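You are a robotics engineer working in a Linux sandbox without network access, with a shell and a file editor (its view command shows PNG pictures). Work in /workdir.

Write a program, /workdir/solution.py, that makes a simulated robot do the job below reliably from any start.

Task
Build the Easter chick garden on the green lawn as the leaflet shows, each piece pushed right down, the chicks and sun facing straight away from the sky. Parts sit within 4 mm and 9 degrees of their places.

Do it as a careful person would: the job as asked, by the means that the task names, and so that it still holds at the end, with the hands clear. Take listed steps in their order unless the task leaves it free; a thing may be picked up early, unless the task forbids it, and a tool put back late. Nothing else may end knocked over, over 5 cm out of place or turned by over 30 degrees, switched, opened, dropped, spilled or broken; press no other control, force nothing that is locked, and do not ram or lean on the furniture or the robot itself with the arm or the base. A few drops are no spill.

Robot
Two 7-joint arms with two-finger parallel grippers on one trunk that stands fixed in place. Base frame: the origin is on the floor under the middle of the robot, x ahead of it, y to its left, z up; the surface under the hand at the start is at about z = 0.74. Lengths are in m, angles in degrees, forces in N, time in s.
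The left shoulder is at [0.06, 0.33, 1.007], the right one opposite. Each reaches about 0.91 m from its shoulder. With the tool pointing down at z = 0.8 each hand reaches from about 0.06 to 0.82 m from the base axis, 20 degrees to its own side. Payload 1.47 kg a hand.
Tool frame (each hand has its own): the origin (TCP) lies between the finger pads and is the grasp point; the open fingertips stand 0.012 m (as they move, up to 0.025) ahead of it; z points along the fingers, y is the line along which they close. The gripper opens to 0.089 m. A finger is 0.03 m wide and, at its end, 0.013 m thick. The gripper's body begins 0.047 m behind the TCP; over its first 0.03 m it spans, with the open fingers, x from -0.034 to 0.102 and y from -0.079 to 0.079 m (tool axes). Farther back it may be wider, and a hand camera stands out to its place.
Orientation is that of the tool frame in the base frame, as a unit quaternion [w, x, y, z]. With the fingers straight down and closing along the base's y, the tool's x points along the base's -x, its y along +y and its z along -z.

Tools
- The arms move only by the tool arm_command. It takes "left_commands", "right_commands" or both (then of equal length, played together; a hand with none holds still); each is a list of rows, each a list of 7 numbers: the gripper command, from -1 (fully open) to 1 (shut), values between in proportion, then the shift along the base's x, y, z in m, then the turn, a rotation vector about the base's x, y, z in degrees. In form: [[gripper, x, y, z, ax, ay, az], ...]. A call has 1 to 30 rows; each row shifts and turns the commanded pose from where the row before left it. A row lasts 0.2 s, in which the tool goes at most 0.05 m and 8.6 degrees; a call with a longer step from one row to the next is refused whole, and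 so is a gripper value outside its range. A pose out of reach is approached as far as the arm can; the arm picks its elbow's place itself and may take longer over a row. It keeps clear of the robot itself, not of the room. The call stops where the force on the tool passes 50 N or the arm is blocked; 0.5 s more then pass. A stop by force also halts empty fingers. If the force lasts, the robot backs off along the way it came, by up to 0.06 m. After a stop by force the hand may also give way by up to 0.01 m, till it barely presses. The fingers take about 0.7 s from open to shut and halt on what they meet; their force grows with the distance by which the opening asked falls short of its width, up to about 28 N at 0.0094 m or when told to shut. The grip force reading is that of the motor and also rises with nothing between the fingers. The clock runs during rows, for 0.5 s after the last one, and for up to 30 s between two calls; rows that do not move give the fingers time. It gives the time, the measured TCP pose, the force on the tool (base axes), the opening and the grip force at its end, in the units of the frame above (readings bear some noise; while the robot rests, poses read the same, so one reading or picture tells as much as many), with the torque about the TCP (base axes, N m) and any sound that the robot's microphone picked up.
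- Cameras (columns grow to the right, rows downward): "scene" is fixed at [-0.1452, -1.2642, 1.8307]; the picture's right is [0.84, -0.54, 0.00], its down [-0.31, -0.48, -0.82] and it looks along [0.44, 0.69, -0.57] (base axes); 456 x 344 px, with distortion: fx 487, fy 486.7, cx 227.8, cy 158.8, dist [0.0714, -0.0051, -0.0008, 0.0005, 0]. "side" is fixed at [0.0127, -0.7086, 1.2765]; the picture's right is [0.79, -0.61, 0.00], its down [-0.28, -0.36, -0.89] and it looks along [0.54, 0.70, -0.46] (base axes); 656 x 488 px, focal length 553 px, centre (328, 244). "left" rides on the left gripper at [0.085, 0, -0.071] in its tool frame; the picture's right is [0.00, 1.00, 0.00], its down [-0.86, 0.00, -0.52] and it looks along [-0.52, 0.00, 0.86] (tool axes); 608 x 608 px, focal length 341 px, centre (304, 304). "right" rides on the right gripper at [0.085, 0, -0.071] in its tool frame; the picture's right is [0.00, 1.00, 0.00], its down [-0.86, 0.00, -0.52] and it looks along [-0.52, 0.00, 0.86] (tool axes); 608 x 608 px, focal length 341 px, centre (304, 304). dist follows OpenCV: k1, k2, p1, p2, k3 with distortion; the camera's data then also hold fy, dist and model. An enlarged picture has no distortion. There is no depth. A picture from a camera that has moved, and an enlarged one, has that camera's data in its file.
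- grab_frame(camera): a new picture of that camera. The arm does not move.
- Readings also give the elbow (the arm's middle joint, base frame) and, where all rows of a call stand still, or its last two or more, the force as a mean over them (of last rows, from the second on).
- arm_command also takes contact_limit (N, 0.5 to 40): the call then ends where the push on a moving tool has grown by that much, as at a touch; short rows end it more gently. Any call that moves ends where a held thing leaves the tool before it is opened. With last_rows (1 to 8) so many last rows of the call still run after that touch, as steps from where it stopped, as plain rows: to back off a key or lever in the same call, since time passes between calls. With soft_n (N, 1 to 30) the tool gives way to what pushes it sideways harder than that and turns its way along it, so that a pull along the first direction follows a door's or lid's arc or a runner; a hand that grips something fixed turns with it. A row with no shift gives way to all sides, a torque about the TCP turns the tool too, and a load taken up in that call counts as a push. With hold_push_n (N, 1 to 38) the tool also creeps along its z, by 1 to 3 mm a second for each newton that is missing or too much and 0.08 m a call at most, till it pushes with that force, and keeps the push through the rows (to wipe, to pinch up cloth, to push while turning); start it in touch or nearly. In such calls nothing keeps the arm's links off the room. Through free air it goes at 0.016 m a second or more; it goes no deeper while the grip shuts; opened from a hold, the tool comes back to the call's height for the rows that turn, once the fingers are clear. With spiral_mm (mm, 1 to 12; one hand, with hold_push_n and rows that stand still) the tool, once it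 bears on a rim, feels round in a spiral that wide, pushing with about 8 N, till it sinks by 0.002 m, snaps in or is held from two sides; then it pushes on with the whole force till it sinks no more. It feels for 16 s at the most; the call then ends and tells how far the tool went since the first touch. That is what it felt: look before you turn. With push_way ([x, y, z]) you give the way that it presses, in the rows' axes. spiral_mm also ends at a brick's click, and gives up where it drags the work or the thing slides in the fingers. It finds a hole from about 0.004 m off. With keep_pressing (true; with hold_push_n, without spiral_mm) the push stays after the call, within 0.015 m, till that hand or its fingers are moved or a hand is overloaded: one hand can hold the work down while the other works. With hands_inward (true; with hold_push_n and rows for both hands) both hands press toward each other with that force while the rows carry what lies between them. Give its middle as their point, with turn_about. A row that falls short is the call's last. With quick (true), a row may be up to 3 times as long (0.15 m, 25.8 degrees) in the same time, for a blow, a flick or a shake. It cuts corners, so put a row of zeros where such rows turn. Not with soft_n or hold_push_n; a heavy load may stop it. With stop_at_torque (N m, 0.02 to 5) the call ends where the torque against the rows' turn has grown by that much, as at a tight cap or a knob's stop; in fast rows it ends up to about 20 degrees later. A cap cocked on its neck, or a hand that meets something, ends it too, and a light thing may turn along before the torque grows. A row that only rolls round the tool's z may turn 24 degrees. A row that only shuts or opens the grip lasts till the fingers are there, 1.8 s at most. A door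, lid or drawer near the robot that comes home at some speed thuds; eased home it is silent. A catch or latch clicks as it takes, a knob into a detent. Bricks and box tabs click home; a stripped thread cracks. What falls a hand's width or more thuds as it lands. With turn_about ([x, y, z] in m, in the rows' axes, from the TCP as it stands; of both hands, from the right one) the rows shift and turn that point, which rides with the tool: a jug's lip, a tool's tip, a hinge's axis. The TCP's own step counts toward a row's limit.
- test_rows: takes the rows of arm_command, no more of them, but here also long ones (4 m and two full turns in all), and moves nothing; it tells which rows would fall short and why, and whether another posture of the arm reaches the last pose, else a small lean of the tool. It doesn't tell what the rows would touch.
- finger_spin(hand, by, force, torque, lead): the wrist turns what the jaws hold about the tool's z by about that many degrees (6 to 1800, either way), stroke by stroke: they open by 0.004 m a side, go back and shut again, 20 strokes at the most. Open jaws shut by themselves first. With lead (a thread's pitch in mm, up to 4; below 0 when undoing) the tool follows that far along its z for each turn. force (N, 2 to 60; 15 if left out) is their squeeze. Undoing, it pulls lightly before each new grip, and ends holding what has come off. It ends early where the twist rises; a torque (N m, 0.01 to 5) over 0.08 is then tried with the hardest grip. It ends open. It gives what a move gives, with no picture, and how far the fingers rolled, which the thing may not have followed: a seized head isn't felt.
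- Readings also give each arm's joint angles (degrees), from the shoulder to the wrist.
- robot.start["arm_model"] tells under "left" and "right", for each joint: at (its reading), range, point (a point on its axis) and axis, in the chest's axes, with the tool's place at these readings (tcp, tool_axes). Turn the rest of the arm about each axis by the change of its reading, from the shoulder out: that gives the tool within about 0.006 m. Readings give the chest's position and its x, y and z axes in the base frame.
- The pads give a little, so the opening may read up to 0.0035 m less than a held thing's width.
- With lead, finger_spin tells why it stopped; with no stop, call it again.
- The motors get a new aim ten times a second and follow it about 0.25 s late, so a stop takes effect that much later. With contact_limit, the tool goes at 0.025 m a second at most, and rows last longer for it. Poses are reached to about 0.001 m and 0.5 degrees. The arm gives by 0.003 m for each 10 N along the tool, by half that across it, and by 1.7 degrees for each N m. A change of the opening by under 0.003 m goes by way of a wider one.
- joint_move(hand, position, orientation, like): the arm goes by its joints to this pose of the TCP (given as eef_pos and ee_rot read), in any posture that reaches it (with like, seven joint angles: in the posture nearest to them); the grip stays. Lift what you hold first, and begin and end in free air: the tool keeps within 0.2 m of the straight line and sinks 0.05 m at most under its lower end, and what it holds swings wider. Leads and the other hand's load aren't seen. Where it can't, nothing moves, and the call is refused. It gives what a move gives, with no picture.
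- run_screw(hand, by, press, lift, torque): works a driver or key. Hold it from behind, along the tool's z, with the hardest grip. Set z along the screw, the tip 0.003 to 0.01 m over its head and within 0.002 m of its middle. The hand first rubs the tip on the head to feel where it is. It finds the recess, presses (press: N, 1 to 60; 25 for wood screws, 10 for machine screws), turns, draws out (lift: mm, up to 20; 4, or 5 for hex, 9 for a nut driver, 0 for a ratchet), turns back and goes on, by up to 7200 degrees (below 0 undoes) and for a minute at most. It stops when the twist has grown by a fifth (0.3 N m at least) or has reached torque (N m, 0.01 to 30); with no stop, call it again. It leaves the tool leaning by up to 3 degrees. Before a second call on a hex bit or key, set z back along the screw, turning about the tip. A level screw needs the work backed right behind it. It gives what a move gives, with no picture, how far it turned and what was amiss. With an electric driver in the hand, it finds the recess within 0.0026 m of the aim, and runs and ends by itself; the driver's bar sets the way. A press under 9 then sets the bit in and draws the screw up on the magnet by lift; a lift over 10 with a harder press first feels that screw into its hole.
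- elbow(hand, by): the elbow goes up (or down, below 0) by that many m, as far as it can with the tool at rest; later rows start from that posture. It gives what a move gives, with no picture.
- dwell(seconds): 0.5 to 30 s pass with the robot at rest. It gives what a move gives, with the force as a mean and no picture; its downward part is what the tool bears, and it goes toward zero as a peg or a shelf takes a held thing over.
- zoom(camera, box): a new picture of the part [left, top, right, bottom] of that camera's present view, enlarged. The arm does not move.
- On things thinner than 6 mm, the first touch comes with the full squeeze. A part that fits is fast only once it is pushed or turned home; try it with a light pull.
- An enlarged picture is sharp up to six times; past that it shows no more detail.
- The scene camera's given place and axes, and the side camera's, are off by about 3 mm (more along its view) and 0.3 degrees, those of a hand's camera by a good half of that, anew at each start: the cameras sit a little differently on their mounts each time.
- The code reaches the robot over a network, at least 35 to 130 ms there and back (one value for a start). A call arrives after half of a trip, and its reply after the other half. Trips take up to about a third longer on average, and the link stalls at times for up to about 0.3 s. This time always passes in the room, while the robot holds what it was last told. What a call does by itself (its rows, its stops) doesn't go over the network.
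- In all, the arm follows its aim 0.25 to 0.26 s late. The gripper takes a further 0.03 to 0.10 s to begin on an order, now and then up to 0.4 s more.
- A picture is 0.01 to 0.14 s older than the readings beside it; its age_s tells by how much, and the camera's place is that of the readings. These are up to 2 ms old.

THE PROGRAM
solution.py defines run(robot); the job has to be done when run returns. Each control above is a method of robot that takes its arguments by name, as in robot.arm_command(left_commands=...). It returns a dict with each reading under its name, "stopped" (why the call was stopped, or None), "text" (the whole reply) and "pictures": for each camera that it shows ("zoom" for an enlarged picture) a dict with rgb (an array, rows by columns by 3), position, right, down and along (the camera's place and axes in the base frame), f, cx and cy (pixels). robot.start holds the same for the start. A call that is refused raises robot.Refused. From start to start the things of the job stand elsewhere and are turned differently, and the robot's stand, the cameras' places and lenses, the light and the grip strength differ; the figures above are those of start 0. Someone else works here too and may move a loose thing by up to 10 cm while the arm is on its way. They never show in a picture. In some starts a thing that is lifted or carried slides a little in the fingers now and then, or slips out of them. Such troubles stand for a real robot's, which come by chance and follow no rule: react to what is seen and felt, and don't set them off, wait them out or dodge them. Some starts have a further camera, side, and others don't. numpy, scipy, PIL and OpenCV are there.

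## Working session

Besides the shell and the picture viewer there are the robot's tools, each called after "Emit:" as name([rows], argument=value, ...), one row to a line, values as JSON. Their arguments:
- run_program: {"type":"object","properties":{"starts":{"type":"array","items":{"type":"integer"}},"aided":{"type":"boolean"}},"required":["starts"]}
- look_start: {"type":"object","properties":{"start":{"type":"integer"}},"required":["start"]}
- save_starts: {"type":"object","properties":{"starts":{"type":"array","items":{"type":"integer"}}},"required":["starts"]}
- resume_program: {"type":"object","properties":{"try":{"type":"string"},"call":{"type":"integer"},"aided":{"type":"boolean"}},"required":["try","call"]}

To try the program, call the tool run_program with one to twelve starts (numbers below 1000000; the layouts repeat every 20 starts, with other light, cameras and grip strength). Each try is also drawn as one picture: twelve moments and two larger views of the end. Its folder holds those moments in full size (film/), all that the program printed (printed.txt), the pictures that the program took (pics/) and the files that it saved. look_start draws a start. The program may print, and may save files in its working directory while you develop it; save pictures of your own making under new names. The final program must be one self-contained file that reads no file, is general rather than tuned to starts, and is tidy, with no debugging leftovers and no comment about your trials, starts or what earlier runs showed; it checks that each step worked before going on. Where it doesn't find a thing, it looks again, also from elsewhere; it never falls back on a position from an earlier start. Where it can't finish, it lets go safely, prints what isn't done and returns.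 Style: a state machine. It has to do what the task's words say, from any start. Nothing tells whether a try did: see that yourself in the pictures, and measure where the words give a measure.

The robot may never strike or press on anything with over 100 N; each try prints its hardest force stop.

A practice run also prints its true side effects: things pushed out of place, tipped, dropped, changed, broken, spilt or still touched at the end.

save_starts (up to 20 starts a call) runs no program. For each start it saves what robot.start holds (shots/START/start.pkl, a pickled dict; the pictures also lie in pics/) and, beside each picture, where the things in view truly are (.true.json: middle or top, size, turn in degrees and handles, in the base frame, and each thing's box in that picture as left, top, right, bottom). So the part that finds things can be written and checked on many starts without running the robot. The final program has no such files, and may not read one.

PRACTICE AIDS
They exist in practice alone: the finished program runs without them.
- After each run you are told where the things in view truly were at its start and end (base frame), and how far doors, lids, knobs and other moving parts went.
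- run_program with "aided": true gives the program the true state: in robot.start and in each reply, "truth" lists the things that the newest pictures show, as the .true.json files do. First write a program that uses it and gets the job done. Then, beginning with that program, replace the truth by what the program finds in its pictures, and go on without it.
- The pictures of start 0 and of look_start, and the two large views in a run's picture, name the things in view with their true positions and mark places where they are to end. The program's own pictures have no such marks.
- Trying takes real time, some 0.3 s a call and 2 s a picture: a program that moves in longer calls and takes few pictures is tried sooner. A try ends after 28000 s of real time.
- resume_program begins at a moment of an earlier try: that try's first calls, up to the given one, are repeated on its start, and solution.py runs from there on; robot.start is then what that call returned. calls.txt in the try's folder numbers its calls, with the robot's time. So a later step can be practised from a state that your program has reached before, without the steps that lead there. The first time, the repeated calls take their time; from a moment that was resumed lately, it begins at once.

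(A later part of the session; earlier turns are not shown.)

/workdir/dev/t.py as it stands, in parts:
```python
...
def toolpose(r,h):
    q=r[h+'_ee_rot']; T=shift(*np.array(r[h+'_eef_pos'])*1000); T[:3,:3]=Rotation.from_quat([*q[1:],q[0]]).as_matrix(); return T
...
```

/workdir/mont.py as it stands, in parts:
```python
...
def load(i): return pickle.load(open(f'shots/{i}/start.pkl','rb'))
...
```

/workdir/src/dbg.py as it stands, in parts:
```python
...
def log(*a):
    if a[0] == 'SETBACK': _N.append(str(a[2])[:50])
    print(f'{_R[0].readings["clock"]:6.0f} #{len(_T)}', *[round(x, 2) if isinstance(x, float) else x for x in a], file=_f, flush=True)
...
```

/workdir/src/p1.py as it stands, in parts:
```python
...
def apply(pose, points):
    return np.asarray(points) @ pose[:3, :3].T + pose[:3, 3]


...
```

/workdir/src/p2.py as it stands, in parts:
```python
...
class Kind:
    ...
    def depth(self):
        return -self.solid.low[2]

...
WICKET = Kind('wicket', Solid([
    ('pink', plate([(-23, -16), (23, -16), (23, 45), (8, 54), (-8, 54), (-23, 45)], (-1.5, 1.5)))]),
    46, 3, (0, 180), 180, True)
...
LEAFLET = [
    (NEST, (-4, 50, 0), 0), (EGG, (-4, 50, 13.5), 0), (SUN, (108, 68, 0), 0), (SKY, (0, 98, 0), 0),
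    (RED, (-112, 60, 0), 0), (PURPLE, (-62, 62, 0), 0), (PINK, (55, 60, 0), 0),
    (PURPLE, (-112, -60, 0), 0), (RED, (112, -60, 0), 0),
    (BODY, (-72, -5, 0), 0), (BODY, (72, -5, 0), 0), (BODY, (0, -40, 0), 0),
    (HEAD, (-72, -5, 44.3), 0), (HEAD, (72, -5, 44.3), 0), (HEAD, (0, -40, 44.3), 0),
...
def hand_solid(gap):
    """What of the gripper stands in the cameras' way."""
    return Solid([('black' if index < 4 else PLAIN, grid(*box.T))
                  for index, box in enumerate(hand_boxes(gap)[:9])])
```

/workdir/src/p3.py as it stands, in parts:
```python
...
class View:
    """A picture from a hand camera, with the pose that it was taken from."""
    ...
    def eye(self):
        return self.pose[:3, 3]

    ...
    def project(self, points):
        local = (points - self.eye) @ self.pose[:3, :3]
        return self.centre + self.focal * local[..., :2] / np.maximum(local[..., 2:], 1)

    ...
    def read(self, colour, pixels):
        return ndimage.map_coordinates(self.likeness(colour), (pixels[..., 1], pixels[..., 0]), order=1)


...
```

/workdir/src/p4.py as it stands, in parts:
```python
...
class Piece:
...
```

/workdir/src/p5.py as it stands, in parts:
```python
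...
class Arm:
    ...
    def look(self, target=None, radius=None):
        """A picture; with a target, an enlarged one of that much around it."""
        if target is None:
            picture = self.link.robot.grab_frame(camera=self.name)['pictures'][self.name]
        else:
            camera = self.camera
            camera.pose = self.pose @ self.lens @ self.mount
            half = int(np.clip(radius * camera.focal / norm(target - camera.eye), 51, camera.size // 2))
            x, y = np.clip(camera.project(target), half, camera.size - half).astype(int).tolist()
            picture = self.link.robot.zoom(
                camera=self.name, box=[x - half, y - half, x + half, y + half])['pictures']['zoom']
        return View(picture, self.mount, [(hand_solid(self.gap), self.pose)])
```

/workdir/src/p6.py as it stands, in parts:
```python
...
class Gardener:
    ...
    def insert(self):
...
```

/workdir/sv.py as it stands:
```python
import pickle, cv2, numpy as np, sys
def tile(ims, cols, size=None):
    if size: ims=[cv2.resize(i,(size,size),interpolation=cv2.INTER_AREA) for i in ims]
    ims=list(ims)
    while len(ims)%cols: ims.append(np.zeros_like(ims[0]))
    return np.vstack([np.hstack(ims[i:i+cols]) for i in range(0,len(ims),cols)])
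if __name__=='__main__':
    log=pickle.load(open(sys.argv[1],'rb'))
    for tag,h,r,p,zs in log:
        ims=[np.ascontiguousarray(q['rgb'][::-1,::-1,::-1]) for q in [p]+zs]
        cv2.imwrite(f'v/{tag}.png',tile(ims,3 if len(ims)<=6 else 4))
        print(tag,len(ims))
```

View /workdir/v/a.png

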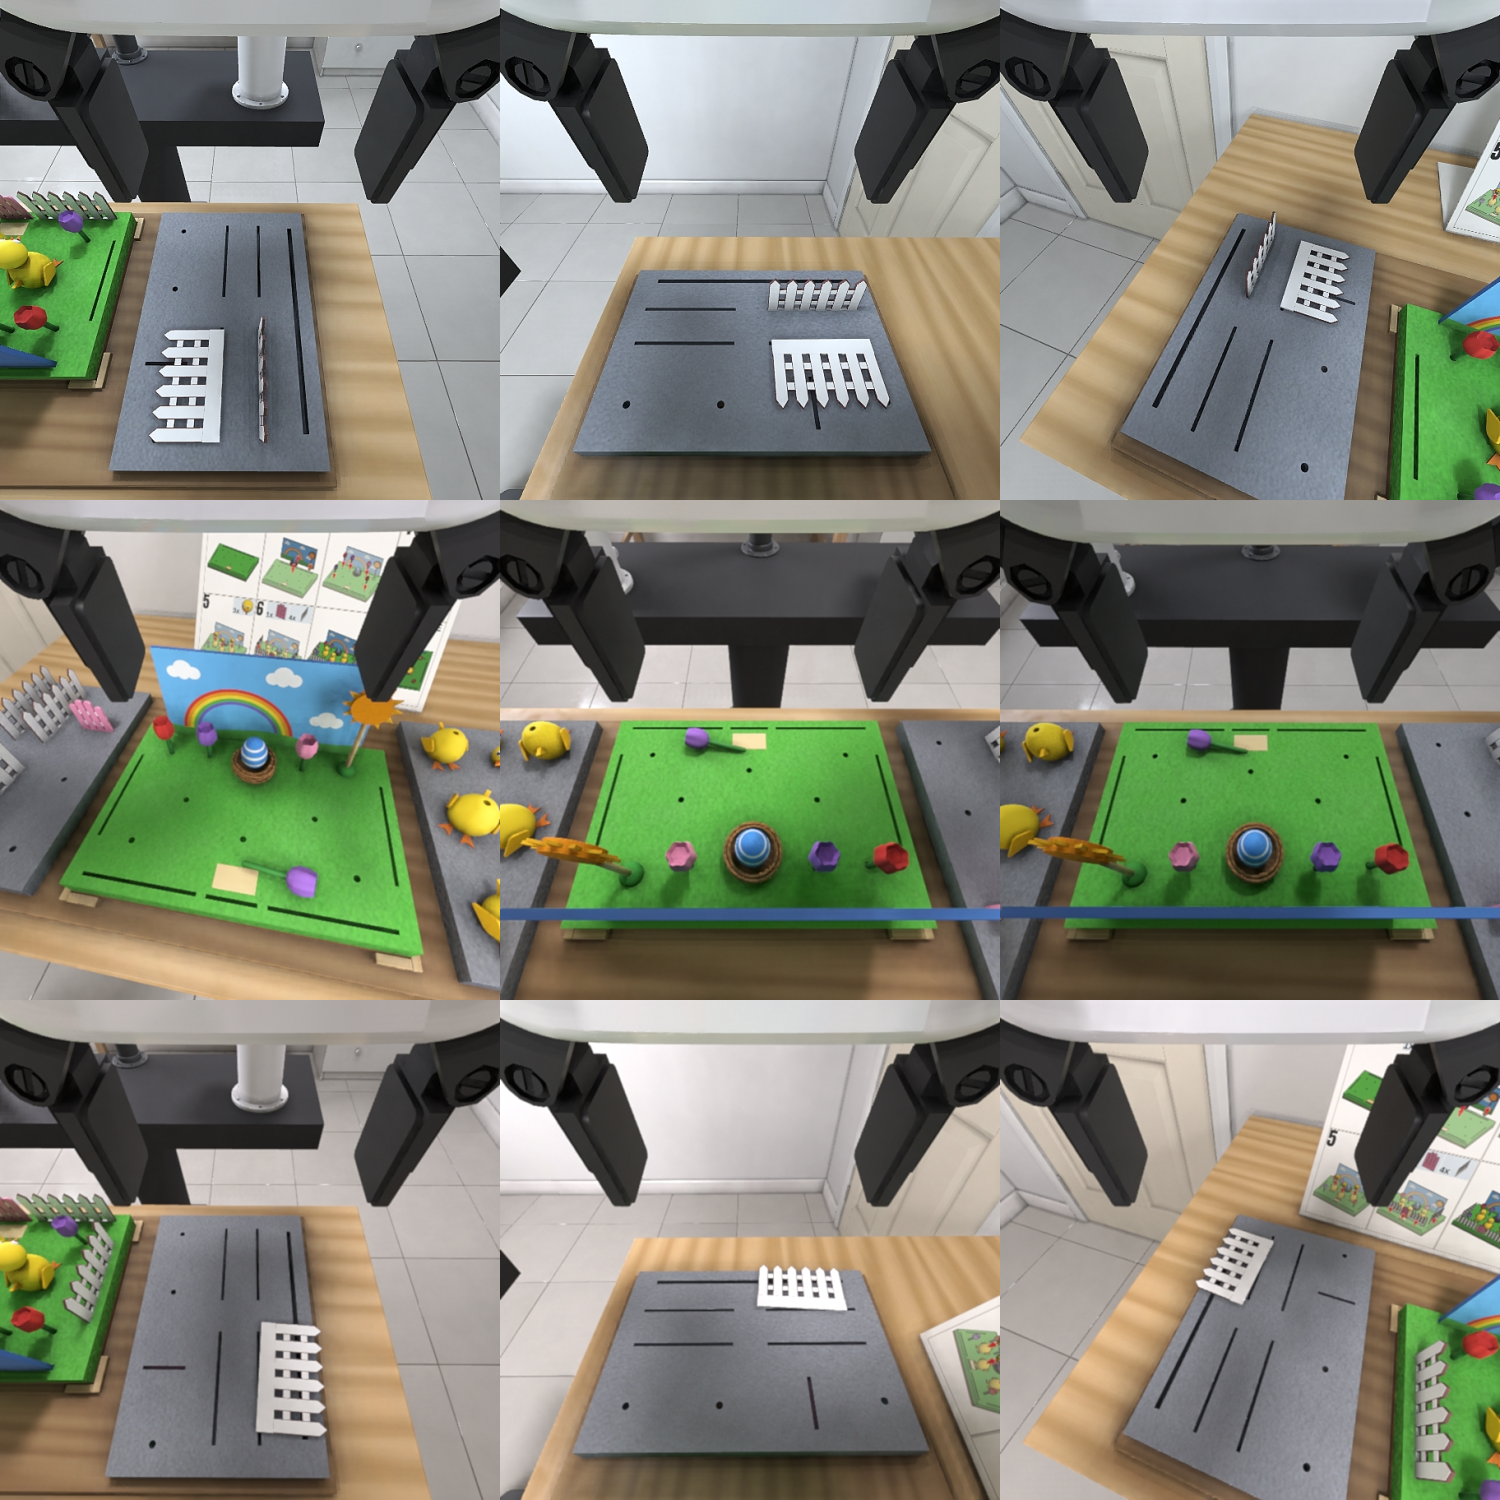

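```bash
cd /workdir && python - <<'E'
import pickle,numpy as np
for n in range(28,40):
    T=pickle.load(open(f'runs/013_start{n}/trace.pkl','rb'))
    F=[];odd=[]
    for i,(name,kw,r) in enumerate(T):
        if name!='arm_command': continue
        for h in ('left','right'):
            rows=kw.get(h+'_commands')
            if rows and rows[0][0]==1.0:
                F.append((i+1,r[h+'_finger_gap']*1000,r[h+'_grip_force']))
    F=np.array(F); m=np.median(F[:,2])
    print(n,'force',m,'thin',np.median(F[F[:,1]<4,2]),'low:',[(int(i),round(g,1),f) for i,g,f in F if f<.8*m][:8])
T=pickle.load(open(f'runs/013_start30/trace.pkl','rb'))
print(T[497][2]['text'][:600]); print(np.array(T[497][1]['left_commands'])[:9].round(3))
E
```

```text
28 force 27.7 thin 25.1 low: []
29 force 27.7 thin 25.0 low: []
30 force 27.6 thin 25.1 low: []
31 force 27.7 thin 25.1 low: []
32 force 27.6 thin 25.0 low: []
33 force 27.7 thin 25.1 low: []
34 force 24.7 thin 22.2 low: []
35 force 26.7 thin 24.1 low: []
36 force 27.7 thin 25.2 low: []
37 force 27.6 thin 25.1 low: []
38 force 27.6 thin 25.2 low: []
39 force 27.6 thin 25.1 low: []
clock: 1010.5
left_eef_pos: [0.6411, 0.2562, 0.9998]
left_ee_rot: [0.014, 0.999, 0.03, 0.0]
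left_ft_force: [-1.5, -3.5, 0.8]
left_torque: [0.33, -0.1, 0.0]
left_finger_gap: 0.0001
left_grip_force: 22.4
left_joint angles: [4.7, 22.0, 2.3, 82.9, 0.8, 74.9, 10.1]
left_elbow: [0.2179, 0.3148, 1.2578]
right_eef_pos: [0.4807, -0.3244, 0.999]
right_ee_rot: [-0.405, 0.583, -0.578, -0.403]
right_ft_force: [0.8, -0.4, 0.6]
right_torque: [-0.05, 0.03, -0.03]
right_finger_gap: 0.0886
right_grip_force: 0.0
right_joint angles: [-53.1, 11.5, 25.6, 117.9, 52.9, 95.1, 45.8]
right_elbow: [0.1439, -0.3984, 1.289
[[ 1.000e+00  0.000e+00  0.000e+00  3.800e-02  0.000e+00  0.000e+00
   0.000e+00]
 [ 1.000e+00  0.000e+00  0.000e+00  3.800e-02  0.000e+00 -0.000e+00
  -0.000e+00]
 [ 1.000e+00  0.000e+00  0.000e+00  3.800e-02  0.000e+00  0.000e+00
   0.000e+00]
 [ 1.000e+00  0.000e+00  0.000e+00  3.800e-02  0.000e+00  0.000e+00
   0.000e+00]
 [ 1.000e+00  0.000e+00  0.000e+00  0.000e+00  0.000e+00  0.000e+00
   0.000e+00]
 [ 1.000e+00 -2.500e-02 -3.500e-02  1.000e-03  1.770e-01  5.900e-02
   6.412e+00]
 [ 1.000e+00 -2.500e-02 -3.500e-02  1.000e-03  1.690e-01  7.900e-02
   6.412e+00]
 [ 1.000e+00 -2.500e-02 -3.500e-02  1.000e-03  1.590e-01  9.700e-02
   6.412e+00]
 [ 1.000e+00 -2.500e-02 -3.500e-02  1.000e-03  1.480e-01  1.140e-01
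   6.412e+00]]
```

```bash
cd /workdir && cat > dev/checks.py <<'E'
import re,sys,glob,numpy as np,collections
np.set_printoptions(precision=1,suppress=True,linewidth=200)
D=collections.defaultdict(list)
for d in sorted(glob.glob(sys.argv[1])):
    L=open(d+'/log.txt').read().splitlines(); end=L[-1].split()[0]
    for l in L:
        if ' check ' in l:
            v=[np.array(x.split(),float) for x in re.findall(r'\[([-\d. e]+)\]',l)]
            name=l.split(' check ')[1].split(' [')[0].split()[-1]; s=float(l.split('] ')[2].split()[0])
            D[(name,'review' if l.split()[0]==end else 'check')].append([np.hypot(*v[0][:2]),v[0][2],np.hypot(*v[1][:2]),abs(v[1][2]),s])
        elif ' pick ' in l and 'seen' in l:
            v=[np.array(x.split(),float) for x in re.findall(r'\[([-\d. e]+)\]',l)]
            D[(cur,'pick')].append([np.hypot(*v[0][:2]),0,0,abs(float(l.split()[-2])),float(l.split()[-1])])
        elif ' == ' in l: cur=l.split(' == ')[1].split(' left')[0].split(' right')[0].split()[-1]
for k in sorted(D,key=lambda k:k[::-1]):
    a=np.array(D[k]); print(f'{k[1]:6s} {k[0]:6s} n={len(a):2d} xy max {a[:,0].max():.1f} z {a[:,1].min():.1f}..{np.sort(a[:,1])[-2:]} lean {np.sort(a[:,2])[-2:]} yaw {np.sort(a[:,3])[-3:]} support {np.sort(a[:,4])[:2]*100} med {np.median(a[:,4]):.2f}')
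E
python dev/checks.py 'runs/013_*'
```

```text
check  body   n=36 xy max 1.1 z -0.2..[1.6 3.4] lean [1.2 6.3] yaw [2.7 3.5 3.9] support [59. 60.] med 0.76
check  egg    n=12 xy max 0.9 z 0.2..[1.1 1.2] lean [1.4 1.5] yaw [0. 0. 0.] support [68. 75.] med 0.78
check  head   n=35 xy max 1.3 z -0.5..[0.5 0.6] lean [1.1 1.2] yaw [1.5 5.7 6.7] support [60. 61.] med 0.66
check  nest   n=12 xy max 1.9 z 0.3..[2.  2.3] lean [2.4 4.6] yaw [0. 0. 0.] support [60. 61.] med 0.65
check  panel  n=46 xy max 2.0 z -3.6..[1.  1.1] lean [4.1 4.4] yaw [1.4 1.5 1.5] support [46. 47.] med 0.68
check  sky    n=12 xy max 2.3 z -0.6..[0.2 0.4] lean [2.2 2.6] yaw [0.1 0.1 0.1] support [61. 85.] med 0.88
check  sun    n=12 xy max 1.6 z -1.4..[0.4 0.5] lean [1.2 1.5] yaw [0.7 0.8 1.2] support [53. 57.] med 0.61
check  tulip  n=59 xy max 1.4 z -0.9..[0.7 0.8] lean [3.3 3.3] yaw [0. 0. 0.] support [30. 38.] med 0.58
check  wicket n=12 xy max 1.4 z -1.3..[0.1 1.2] lean [2.9 3.2] yaw [1.7 2.6 4.3] support [34. 61.] med 0.65
pick   body   n=36 xy max 1.0 z 0.0..[0. 0.] lean [0. 0.] yaw [0.6 1.2 1.8] support [65. 67.] med 0.80
pick   egg    n=12 xy max 1.0 z 0.0..[0. 0.] lean [0. 0.] yaw [0. 0. 0.] support [68. 69.] med 0.73
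pick   head   n=36 xy max 0.6 z 0.0..[0. 0.] lean [0. 0.] yaw [0.4 0.5 0.5] support [77. 77.] med 0.79
pick   nest   n=12 xy max 2.0 z 0.0..[0. 0.] lean [0. 0.] yaw [0. 0. 0.] support [39. 40.] med 0.43
pick   panel  n=48 xy max 2.3 z 0.0..[0. 0.] lean [0. 0.] yaw [2.3 2.4 2.5] support [38. 42.] med 0.56
pick   sky    n=12 xy max 1.2 z 0.0..[0. 0.] lean [0. 0.] yaw [0.1 0.1 0.1] support [58. 62.] med 0.67
pick   sun    n=12 xy max 1.1 z 0.0..[0. 0.] lean [0. 0.] yaw [1.  2.  2.1] support [68. 77.] med 0.79
pick   tulip  n=60 xy max 0.8 z 0.0..[0. 0.] lean [0. 0.] yaw [0. 0. 0.] support [70. 70.] med 0.74
pick   wicket n=12 xy max 0.7 z 0.0..[0. 0.] lean [0. 0.] yaw [0.4 0.6 0.7] support [63. 68.] med 0.71
review body   n=36 xy max 1.7 z -2.0..[1.1 3. ] lean [2.1 5.3] yaw [3.2 3.5 4.2] support [69. 70.] med 0.76
review egg    n=12 xy max 1.1 z 0.2..[1.5 1.7] lean [1.5 1.6] yaw [0. 0. 0.] support [65. 66.] med 0.68
review head   n=35 xy max 1.9 z -2.7..[0.  0.4] lean [2.4 2.4] yaw [2.3 6.4 7. ] support [59. 60.] med 0.65
review nest   n=12 xy max 1.0 z -1.2..[0.9 1.1] lean [1.6 2.5] yaw [0. 0. 0.] support [59. 63.] med 0.68
review panel  n=46 xy max 2.0 z -2.9..[3.7 4. ] lean [3.6 4. ] yaw [0.7 0.7 0.8] support [45. 45.] med 0.60
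review sky    n=12 xy max 1.3 z -0.9..[0.1 0.2] lean [2.9 3.7] yaw [0.2 0.2 0.2] support [85. 85.] med 0.86
review sun    n=12 xy max 2.4 z -0.9..[0.1 0.2] lean [1.5 1.5] yaw [4.5 4.9 9.8] support [43. 43.] med 0.47
review tulip  n=59 xy max 1.8 z -3.6..[1.3 1.6] lean [3.9 4.2] yaw [0. 0. 0.] support [41. 45.] med 0.57
review wicket n=12 xy max 1.6 z -1.8..[-1.1  0.3] lean [2.6 2.6] yaw [0.4 0.4 2.9] support [64. 66.] med 0.77
```

```bash
cd /workdir && grep -n "check chick" runs/013_start*/log.txt | awk -F'[][]' '{split($4,a," "); if (a[3]>3.3||a[3]<-3.3) print}' | cut -c6-120; grep -B1 -A7 "held.* -[67]\.[0-9]*\] " runs/013_start{28,38}/log.txt | grep -v probe | cut -c14-130 | grep -A6 -B2 "gap 30\|gap 31" | head -30; ls runs/013_start28/fit*head* runs/013_start38/fit*head*
```

```text
013_start28/log.txt:114:   710 #348 check chick head [-0.7 -0.3  0.2] [ 0.1 -0.5  5.7] 0.66 true [ -69.3 -384.   -5
013_start28/log.txt:192:  1082 #538 check chick head [ 0.6  0.7 -1.2] [0.7 0.7 7. ] 0.68 true [   0.7 -144.    -0.5
013_start29/log.txt:110:   688 #327 check chick body [-0.4 -0.1  0.3] [-0.2 -0.7  3.9] 0.68 true [ 35.4 -71.4   0.4
013_start31/log.txt:196:  1073 #543 check chick body [-0.7 -0.5 -0.4] [ 1.  -1.6 -4.2] 0.77 true [  -0.6 -142.8   -
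013_start36/log.txt:113:   648 #320 check chick body [-0.  -0.7  0. ] [-0.2 -0.3 -3.5] 0.6 true [ 35.1 -72.   -0.8]
013_start36/log.txt:201:  1040 #520 check chick body [ 0.4 -0.5  0.1] [ 1.3 -0.2 -3.5] 0.75 true [ 34.1 -72.   -0.8
013_start38/log.txt:127:   717 #353 check chick head [-0.1  0.8 -0.1] [0.2 0.1 6.7] 0.64 true [ -69.1 -384.1  -57.6
013_start38/log.txt:203:  1112 #554 check chick head [-1.3 -0.3 -1. ] [ 1.7 -1.   6.4] 0.7 true [  -0.1 -143.1   -0
t28/log.txt-   679 #333 gap 30.1 force [0.3, 0.3, 0.1]
t28/log.txt:   690 #338 held [-0.2  0.  -2.1] [ 0.5  0.3 -6.2] 0.58 gap 30.1
t28/log.txt-   690 #338 insert cost 0.8 heading -159
t28/log.txt-   705 #343   push [-1.   0.4 -0.9] True [-0.8, 0.8, 0.1]
t28/log.txt-   710 #348 check chick head [-0.7 -0.3  0.2] [ 0.1 -0.5  5.7] 0.66 true [ -69.3 -384.   -57.5] yaw -30 t
t28/log.txt-   710 #348 == chick head right [72.  -5.  44.3]
t28/log.txt-   716 #350 pick 75 0 cost 0.2 0.0 seen [0. 0. 0.] 0.1 0.79
t28/log.txt-   725 #356 gap 29.7 force [-0.4, 0.9, 0.4]
--
t38/log.txt-   673 #330 == chick head right [-72.   -5.   44.3]
t38/log.txt-   678 #332 pick 285 0 cost 0.3 0.0 seen [0.1 0.1 0. ] 0.0 0.78
t38/log.txt-   683 #336 gap 30.5 force [0.1, -0.2, 0.6]
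t38/log.txt:   694 #341 held [-0.  -0.2 -1.3] [ 1.5  5.7 -7.4] 0.65 gap 29.9
t38/log.txt-   694 #341 insert cost 3.5 heading -157
t38/log.txt-   710 #347   push [-1.4  0.8 -0.5] False [-0.9, 0.0, 5.4]
t38/log.txt-   712 #348   unload [-0.5, -0.2, 4.7]
t38/log.txt-   717 #353 check chick head [-0.1  0.8 -0.1] [0.2 0.1 6.7] 0.64 true [ -69.1 -384.1  -57.6] yaw -30 tilt
t38/log.txt-   717 #353 == chick head right [72.  -5.  44.3]
runs/013_start28/fit_0689.9_chickhead.jpg
runs/013_start28/fit_0709.7_chickhead.jpg
runs/013_start28/fit_0734.9_chickhead.jpg
runs/013_start28/fit_0754.2_chickhead.jpg
runs/013_start28/fit_0778.6_chickhead.jpg
runs/013_start28/fit_0797.9_chickhead.jpg
runs/013_start38/fit_0694.0_chickhead.jpg
runs/013_start38/fit_0716.7_chickhead.jpg
runs/013_start38/fit_0739.6_chickhead.jpg
runs/013_start38/fit_0757.5_chickhead.jpg
runs/013_start38/fit_0778.1_chickhead.jpg
runs/013_start38/fit_0796.0_chickhead.jpg
```

```bash
cd /workdir && python - <<'E'
import cv2,numpy as np
f=['runs/013_start28/fit_0689.9_chickhead.jpg','runs/013_start38/fit_0694.0_chickhead.jpg','runs/013_start38/fit_0716.7_chickhead.jpg','runs/013_start38/fit_0739.6_chickhead.jpg']
ims=[cv2.resize(cv2.imread(x),None,fx=.6,fy=.6,interpolation=cv2.INTER_AREA) for x in f]
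cv2.imwrite('/workdir/v/a.png',np.vstack([np.hstack(ims[:2]),np.hstack(ims[2:])]))
E
```

```text
(no output)
```

View /workdir/v/a.png

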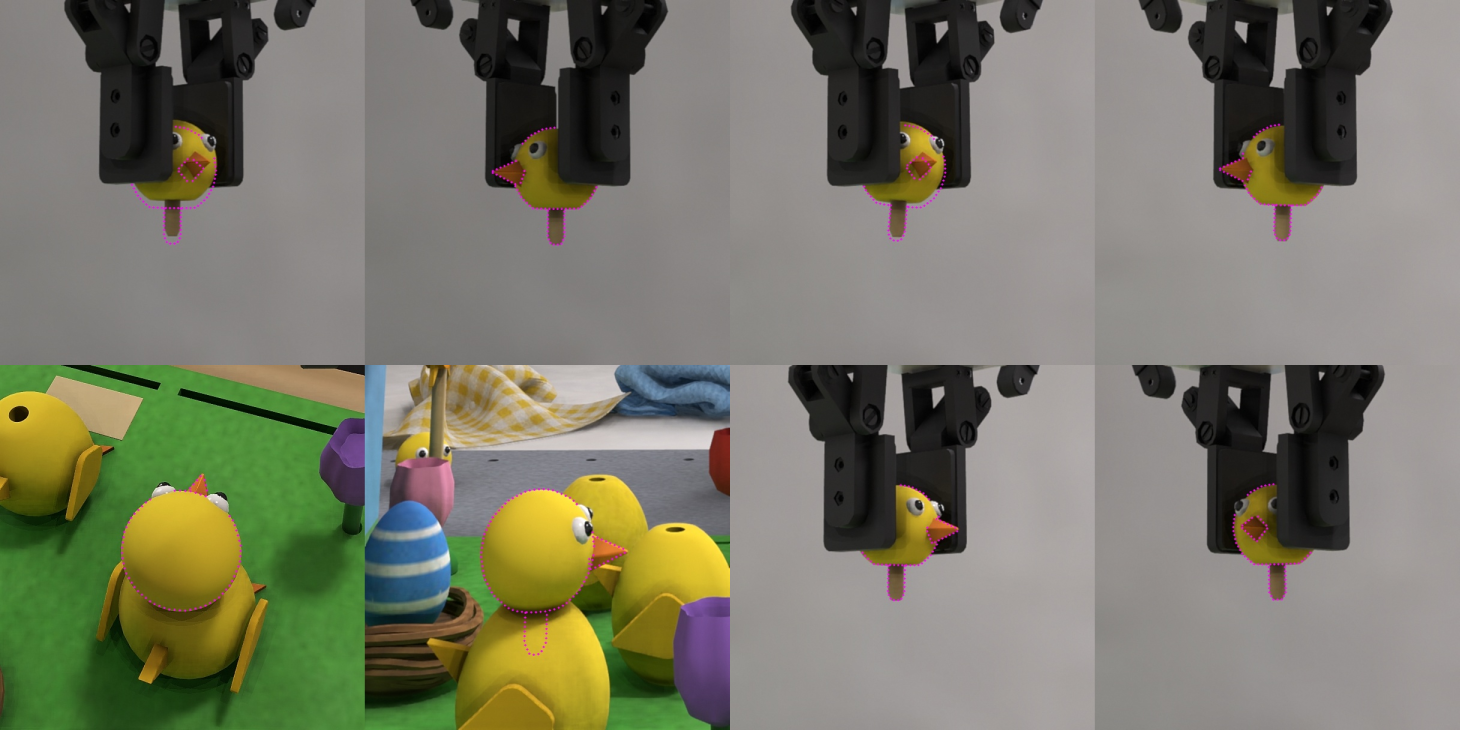

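```bash
cd /workdir && python - <<'E'
import re,glob,numpy as np,collections
from scipy.spatial.transform import Rotation as R
np.set_printoptions(precision=1,suppress=True,linewidth=200)
D=collections.defaultdict(list); depth=dict(nest=14,egg=9.7,sun=14,sky=16,tulip=16,body=13.7,head=13,wicket=16,panel=16)
for d in sorted(glob.glob('runs/01[23]_*')):
    for l in open(d+'/log.txt'):
        if ' == ' in l: cur=l.split(' == ')[1].split(' left')[0].split(' right')[0].split()[-1]; first=True
        if ' held [' in l and first:
            first=False
            v=[np.array(x.split(),float) for x in re.findall(r'\[([-\d. e]+)\]',l)]
            tip=np.array([0,0,-depth[cur]]); t=R.from_rotvec(v[1],degrees=True).apply(tip)+v[0]-tip
            D[cur].append([*t,*v[1]])
for k,a in D.items():
    a=np.array(a); r=np.hypot(a[:,0],a[:,1]); print(f'{k:7s} n={len(a)} mean {np.median(a,0)} sd {1.48*np.median(abs(a-np.median(a,0)),0)} r50/90/max {np.percentile(r,[50,90,100])}')
E
```

```text
nest    n=14 mean [-0.5 -0.1  0.1  0.2  0.6  0. ] sd [0.4 0.5 0.5 1.4 1.1 0. ] r50/90/max [0.7 1.1 1.3]
egg     n=14 mean [-0.2  0.5 -0.4  1.4  0.7  0. ] sd [0.6 0.8 0.5 0.6 2.6 0. ] r50/90/max [1.  1.5 1.5]
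sun     n=14 mean [-0.4 -0.   0.8  0.1  0.1  0.1] sd [0.4 0.4 0.5 0.1 0.3 0.4] r50/90/max [0.6 1.1 1.1]
sky     n=14 mean [ 0.2 -1.8  1.4 -0.5  0.   0. ] sd [0.5 0.4 0.6 0.1 0.1 0.1] r50/90/max [1.8 2.4 3. ]
tulip   n=69 mean [ 0.3  0.5  0.3 -0.1 -0.3  0. ] sd [0.6 0.6 1.2 0.3 0.7 0. ] r50/90/max [0.9 1.5 1.8]
body    n=42 mean [ 0.  -0.3 -0.3 -0.1  0.1  0.1] sd [0.6 0.5 0.8 0.6 0.7 1.3] r50/90/max [0.7 1.1 1.3]
head    n=42 mean [-0.1 -0.1 -0.3  1.2  0.2  0.2] sd [0.4 0.3 0.7 0.3 1.3 1. ] r50/90/max [0.5 1.1 1.6]
wicket  n=14 mean [ 0.1 -0.2  1.   0.  -0.3  0. ] sd [0.8 0.5 0.6 0.3 0.5 0.1] r50/90/max [0.9 2.5 3.1]
panel   n=54 mean [-0.3 -0.3  0.1  0.   0.5  0.1] sd [0.7 0.4 0.7 0.1 0.4 0.1] r50/90/max [0.8 1.4 3.8]
```

```bash
cd /workdir && for n in 28 29 30 31 32 33 34 35 36 37 38 39; do grep "line up" runs/013_start$n/log.txt | awk -F'[][]' '{printf "[%s] ",$2}'; grep " lawn " runs/013_start$n/log.txt | awk -F'[][]' '{printf "| %s ",$2}'; echo; done; cat dev/t.py | head -40
```

```text
[ 0.2 -0.   0.2] [ 0.1 -0.   0.1] [ 0.1 -0.  -0.2] [-0.3 -0.  -0.1] | 545.5 -25.6 780.1 | 545.2 -25.  781.1 
[-0.4 -0.   0.4] [-0.4 -0.   0.3] [ 0.5 -0.  -0.4] [ 0.1 -0.1 -0.6] | 544.3 -24.5 779.6 | 544.8 -24.6 780.3 
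[ 0.2 -0.1  0.9] [ 0.2 -0.2  1.3] [-0.3 -0.  -0.2] [-0.4 -0.  -0.2] | 544.7 -25.4 780.  | 545.  -24.8 782.  
[ 0.3 -0.1  1.2] [-0.1 -0.1  1.1] [0.4 0.  0.2] [0.1 0.  0.1] | 544.8 -24.4 780.  | 544.8 -25.2 781.7 
[-0.2 -0.1  0.5] [-0.6 -0.1  0.6] [0.6 0.  0.2] [0.4 0.  0.1] | 545.6 -24.7 780.6 | 545.1 -24.7 780.9 
[ 0.6 -0.1  1. ] [ 0.3 -0.1  0.8] [ 0.1 -0.  -0.1] [-0.  -0.  -0.2] | 544.8 -24.7 780.2 | 545.2 -25.2 781.2 
[-0.2 -0.1  0.6] [-0.3 -0.1  0.6] [-0.4  0.   0.1] [-0.4  0.   0.2] | 545.3 -24.9 780.5 | 545.6 -24.7 781.4 
[-0.1 -0.2  1.5] [-0.4 -0.2  1.7] [ 0.2 -0.2 -1.2] [ 0.  -0.1 -1.2] | 544.6 -25.  779.5 | 544.4 -24.2 781.8 
[ 0.4 -0.1  0.7] [ 0.2 -0.1  0.6] [-0.4  0.1  1.2] [-0.7  0.1  1. ] | 544.8 -25.3 781.  | 545.1 -24.9 781.5 
[ 0.6 -0.1  0.9] [ 0.1 -0.1  1. ] [ 0. -0. -0.] [-0.4 -0.  -0.2] | 545.1 -25.6 780.1 | 544.9 -24.9 781.7 
[ 0.2 -0.1  0.8] [-0.  -0.1  1. ] [ 0.1 -0.  -0.1] [-0.1 -0.  -0.1] | 544.6 -24.3 780.  | 545.  -24.9 781.2 
[ 0.6 -0.1  1.1] [ 0.4 -0.2  1.5] [-0.3 -0.1 -0.4] [-0.6 -0.  -0.3] | 544.9 -25.2 780.1 | 544.8 -24.5 781.6 
import sys, pickle, time, json, glob
sys.path.insert(0,'/workdir')
exec(''.join(open(f'/workdir/src/p{i}.py').read() for i in (1,2,3,4) if glob.glob(f'/workdir/src/p{i}.py')))
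from sv import tile
np.set_printoptions(precision=2,suppress=True,linewidth=200)
def toolpose(r,h):
    q=r[h+'_ee_rot']; T=shift(*np.array(r[h+'_eef_pos'])*1000); T[:3,:3]=Rotation.from_quat([*q[1:],q[0]]).as_matrix(); return T
def P_(x, y, yaw): return shift(x, y, 768) @ turn('z', yaw)
TRUE = [(SKY, P_(580, 367, 0)), (SUN, P_(710, 215, -90)), (WICKET, P_(639, 215, -90)), (NEST, P_(550, 212, -90)), (EGG, P_(460, 212, -90))] + [(PANEL, P_(x, y, 0)) for x in (505, 655) for y in (276, 321)] \
  + [(c, P_(x, -405, -90)) for c, x in zip((RED,PURPLE,PURPLE,RED,PINK), (456, 518, 580, 642, 704))] + [(BODY, P_(x, -262, a - 90)) for x, a in ((470, 20), (570, -35), (670, 10))] + [(HEAD, P_(x, -340, a - 90)) for x, a in ((470, -30), (570, 15), (670, -50))]
def overlay(v, things, screens=(), k=1):
    im = cv2.resize(v.rgb[..., ::-1], None, fx=k, fy=k, interpolation=cv2.INTER_CUBIC)
    for s, T in things:
        P,o,c=outline(s,T,v,screens)
        for u in (v.project(apply(T,P))+.5)*k-.5: cv2.circle(im,tuple(int(x) for x in np.clip(u*16,-1e5,1e5)),16,(255,0,255),-1,cv2.LINE_AA,4)
    return np.ascontiguousarray(im[::-1, ::-1])
def survey(n):
    log=pickle.load(open(f'/workdir/runs/010_start{n}/survey.pkl','rb')); out={}
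    for hand in ('left','right'):
        V=[View(l[3],np.eye(4)) for l in log if l[1]==hand and l[0][:-1]==hand]
        L=match_lawn(V[0]); L,M,e=calibrate(V,L); out[hand]=(L,M,V,e)
    return {l[0]:l for l in log},out
```

```bash
cd /workdir && grep -A4 "== wicket" runs/013_start37/log.txt | cut -c1-100; python - <<'E'
import sys,json,glob,pickle; sys.path.insert(0,'dev')
DEBUG=False
from t import *
T=pickle.load(open('runs/013_start37/trace.pkl','rb'))
n=[int(l.split('#')[1].split()[0]) for l in open('runs/013_start37/log.txt') if ' held ' in l][15]
zs=[i for i,t in enumerate(T) if t[0] in('zoom','grab_frame')]
files=sorted(f for f in glob.glob('runs/013_start37/pics/*.png') if 'zoom' in f)
zi=[i for i,t in enumerate(T) if t[0]=='zoom']
out=[]
for c in (n-3,n-1):
    k=zi.index(c); f=files[k]; j=json.load(open(f[:-3]+'json')); j['rgb']=cv2.imread(f)[...,::-1]
    v=View(j,np.eye(4)); tool=toolpose(T[c][2],'left')
    X,Z=np.meshgrid(np.arange(-35,35,.125),np.arange(0,85,.125))
    P=apply(tool,np.stack([X,0*X,Z],-1)); u=v.project(P).astype(np.float32)
    im=cv2.remap(v.rgb[...,::-1].copy(),u[...,0],u[...,1],cv2.INTER_CUBIC)
    for g in range(0,85,10): im[g*8,::4]=0
    for g in range(-30,35,10): im[::4,(g+35)*8]=0
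    out.append(im)
cv2.imwrite('v/a.png',np.hstack(out))
E
```

```text
   786 #379 == wicket left [  0. -98.   0.]
   804 #384 pick 180 -25 cost 10.9 0.0 seen [ 0.2  0.  -0. ] -0.7 0.63
   811 #389 gap 3.4 force [1.7, -0.9, -0.2]
   821 #394 held [-0.2  0.8  0.5] [0.1 0.7 0. ] 0.86 gap 2.7
   821 #394 insert cost 7.5 heading -90Traceback (most recent call last):
  File "<stdin>", line 12, in <module>
  File "/workdir/dev/t.py", line 7, in toolpose
    q=r[h+'_ee_rot']; T=shift(*np.array(r[h+'_eef_pos'])*1000); T[:3,:3]=Rotation.from_quat([*q[1:],q[0]]).as_matrix(); return T
      ~^^^^^^^^^^^^^
KeyError: 'left_ee_rot'
```

View /workdir/v/a.png

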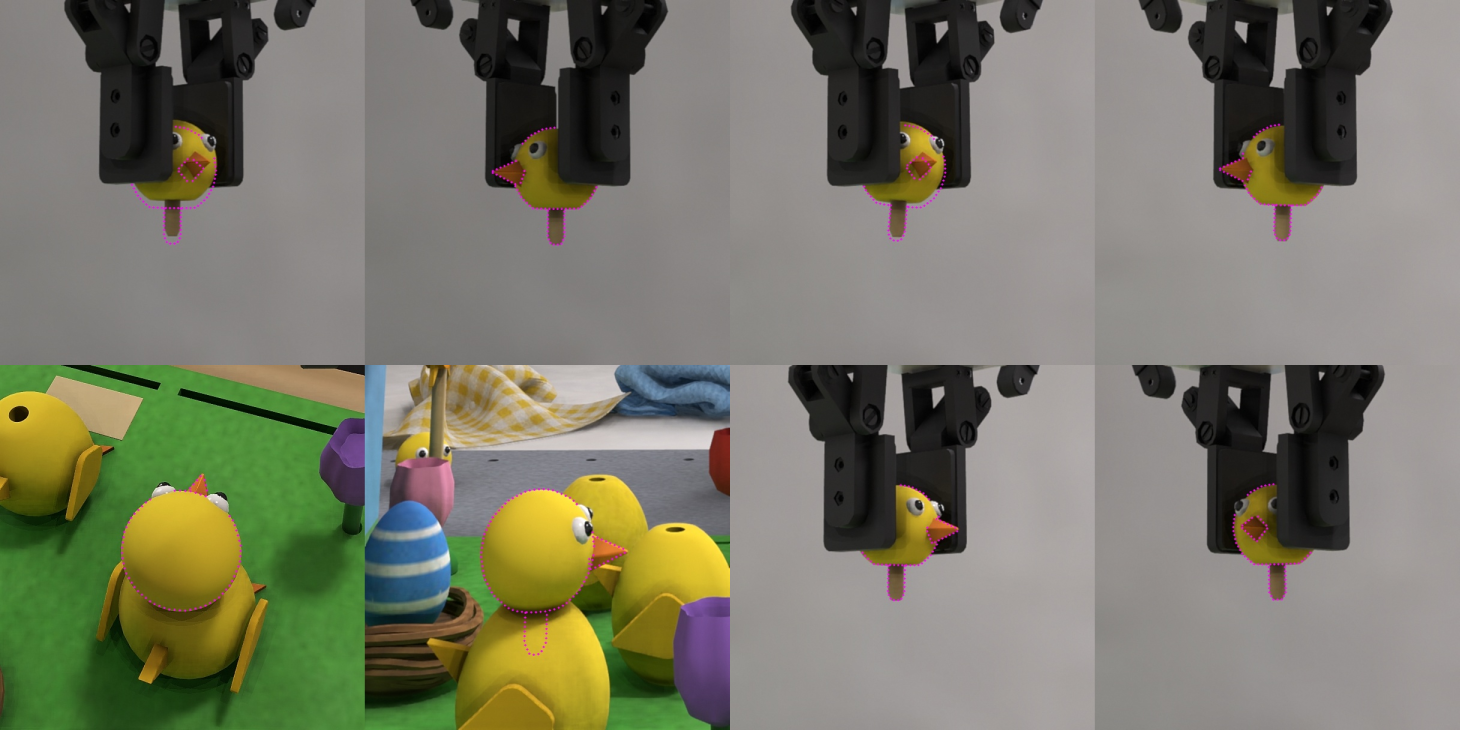

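```bash
cd /workdir && cat >> dev/t.py <<'E'
KINDS={k.name:k for k,_,_ in LEAFLET}
def load(f):
    d=pickle.load(open(f,'rb')); V=[]
    for w in d['views']:
        P=w['pose']; v=View(dict(rgb=w['rgb'],position=P[:3,3]/1000,right=P[:3,0],down=P[:3,1],along=P[:3,2],f=w['f'],cx=w['c'][0]+.5,cy=w['c'][1]+.5),np.eye(4),[(hand_solid(88),p) for p in w['screens']])
        V.append(v)
    return d,V,[Piece(KINDS[n],p) for n,p in d['pieces']]
E
python - <<'E'
import sys,json,glob,pickle; sys.path.insert(0,'dev')
from t import *
out=[]
for n in (37,39):
    d,V,Pc=load(glob.glob(f'runs/013_start{n}/dump*')[0]); p=[q for q in Pc if q.kind is WICKET][0]
    v=V[0]
    X,Z=np.meshgrid(np.arange(-35,35,.125),np.arange(60,-5,-.125))
    s=np.sign(apply(inv(p.pose),v.eye)[1])
    P=apply(p.pose,np.stack([X,0*X+1.5*s,Z],-1)); u=v.project(P).astype(np.float32)
    im=cv2.remap(v.rgb[...,::-1].copy(),u[...,0],u[...,1],cv2.INTER_CUBIC)
    for g in range(0,65,10): im[g*8,::4]=0
    for g in range(-30,35,10): im[::4,(g+35)*8]=0
    out.append(im)
cv2.imwrite('v/a.png',np.hstack(out))
E
```

```text
(no output)
```

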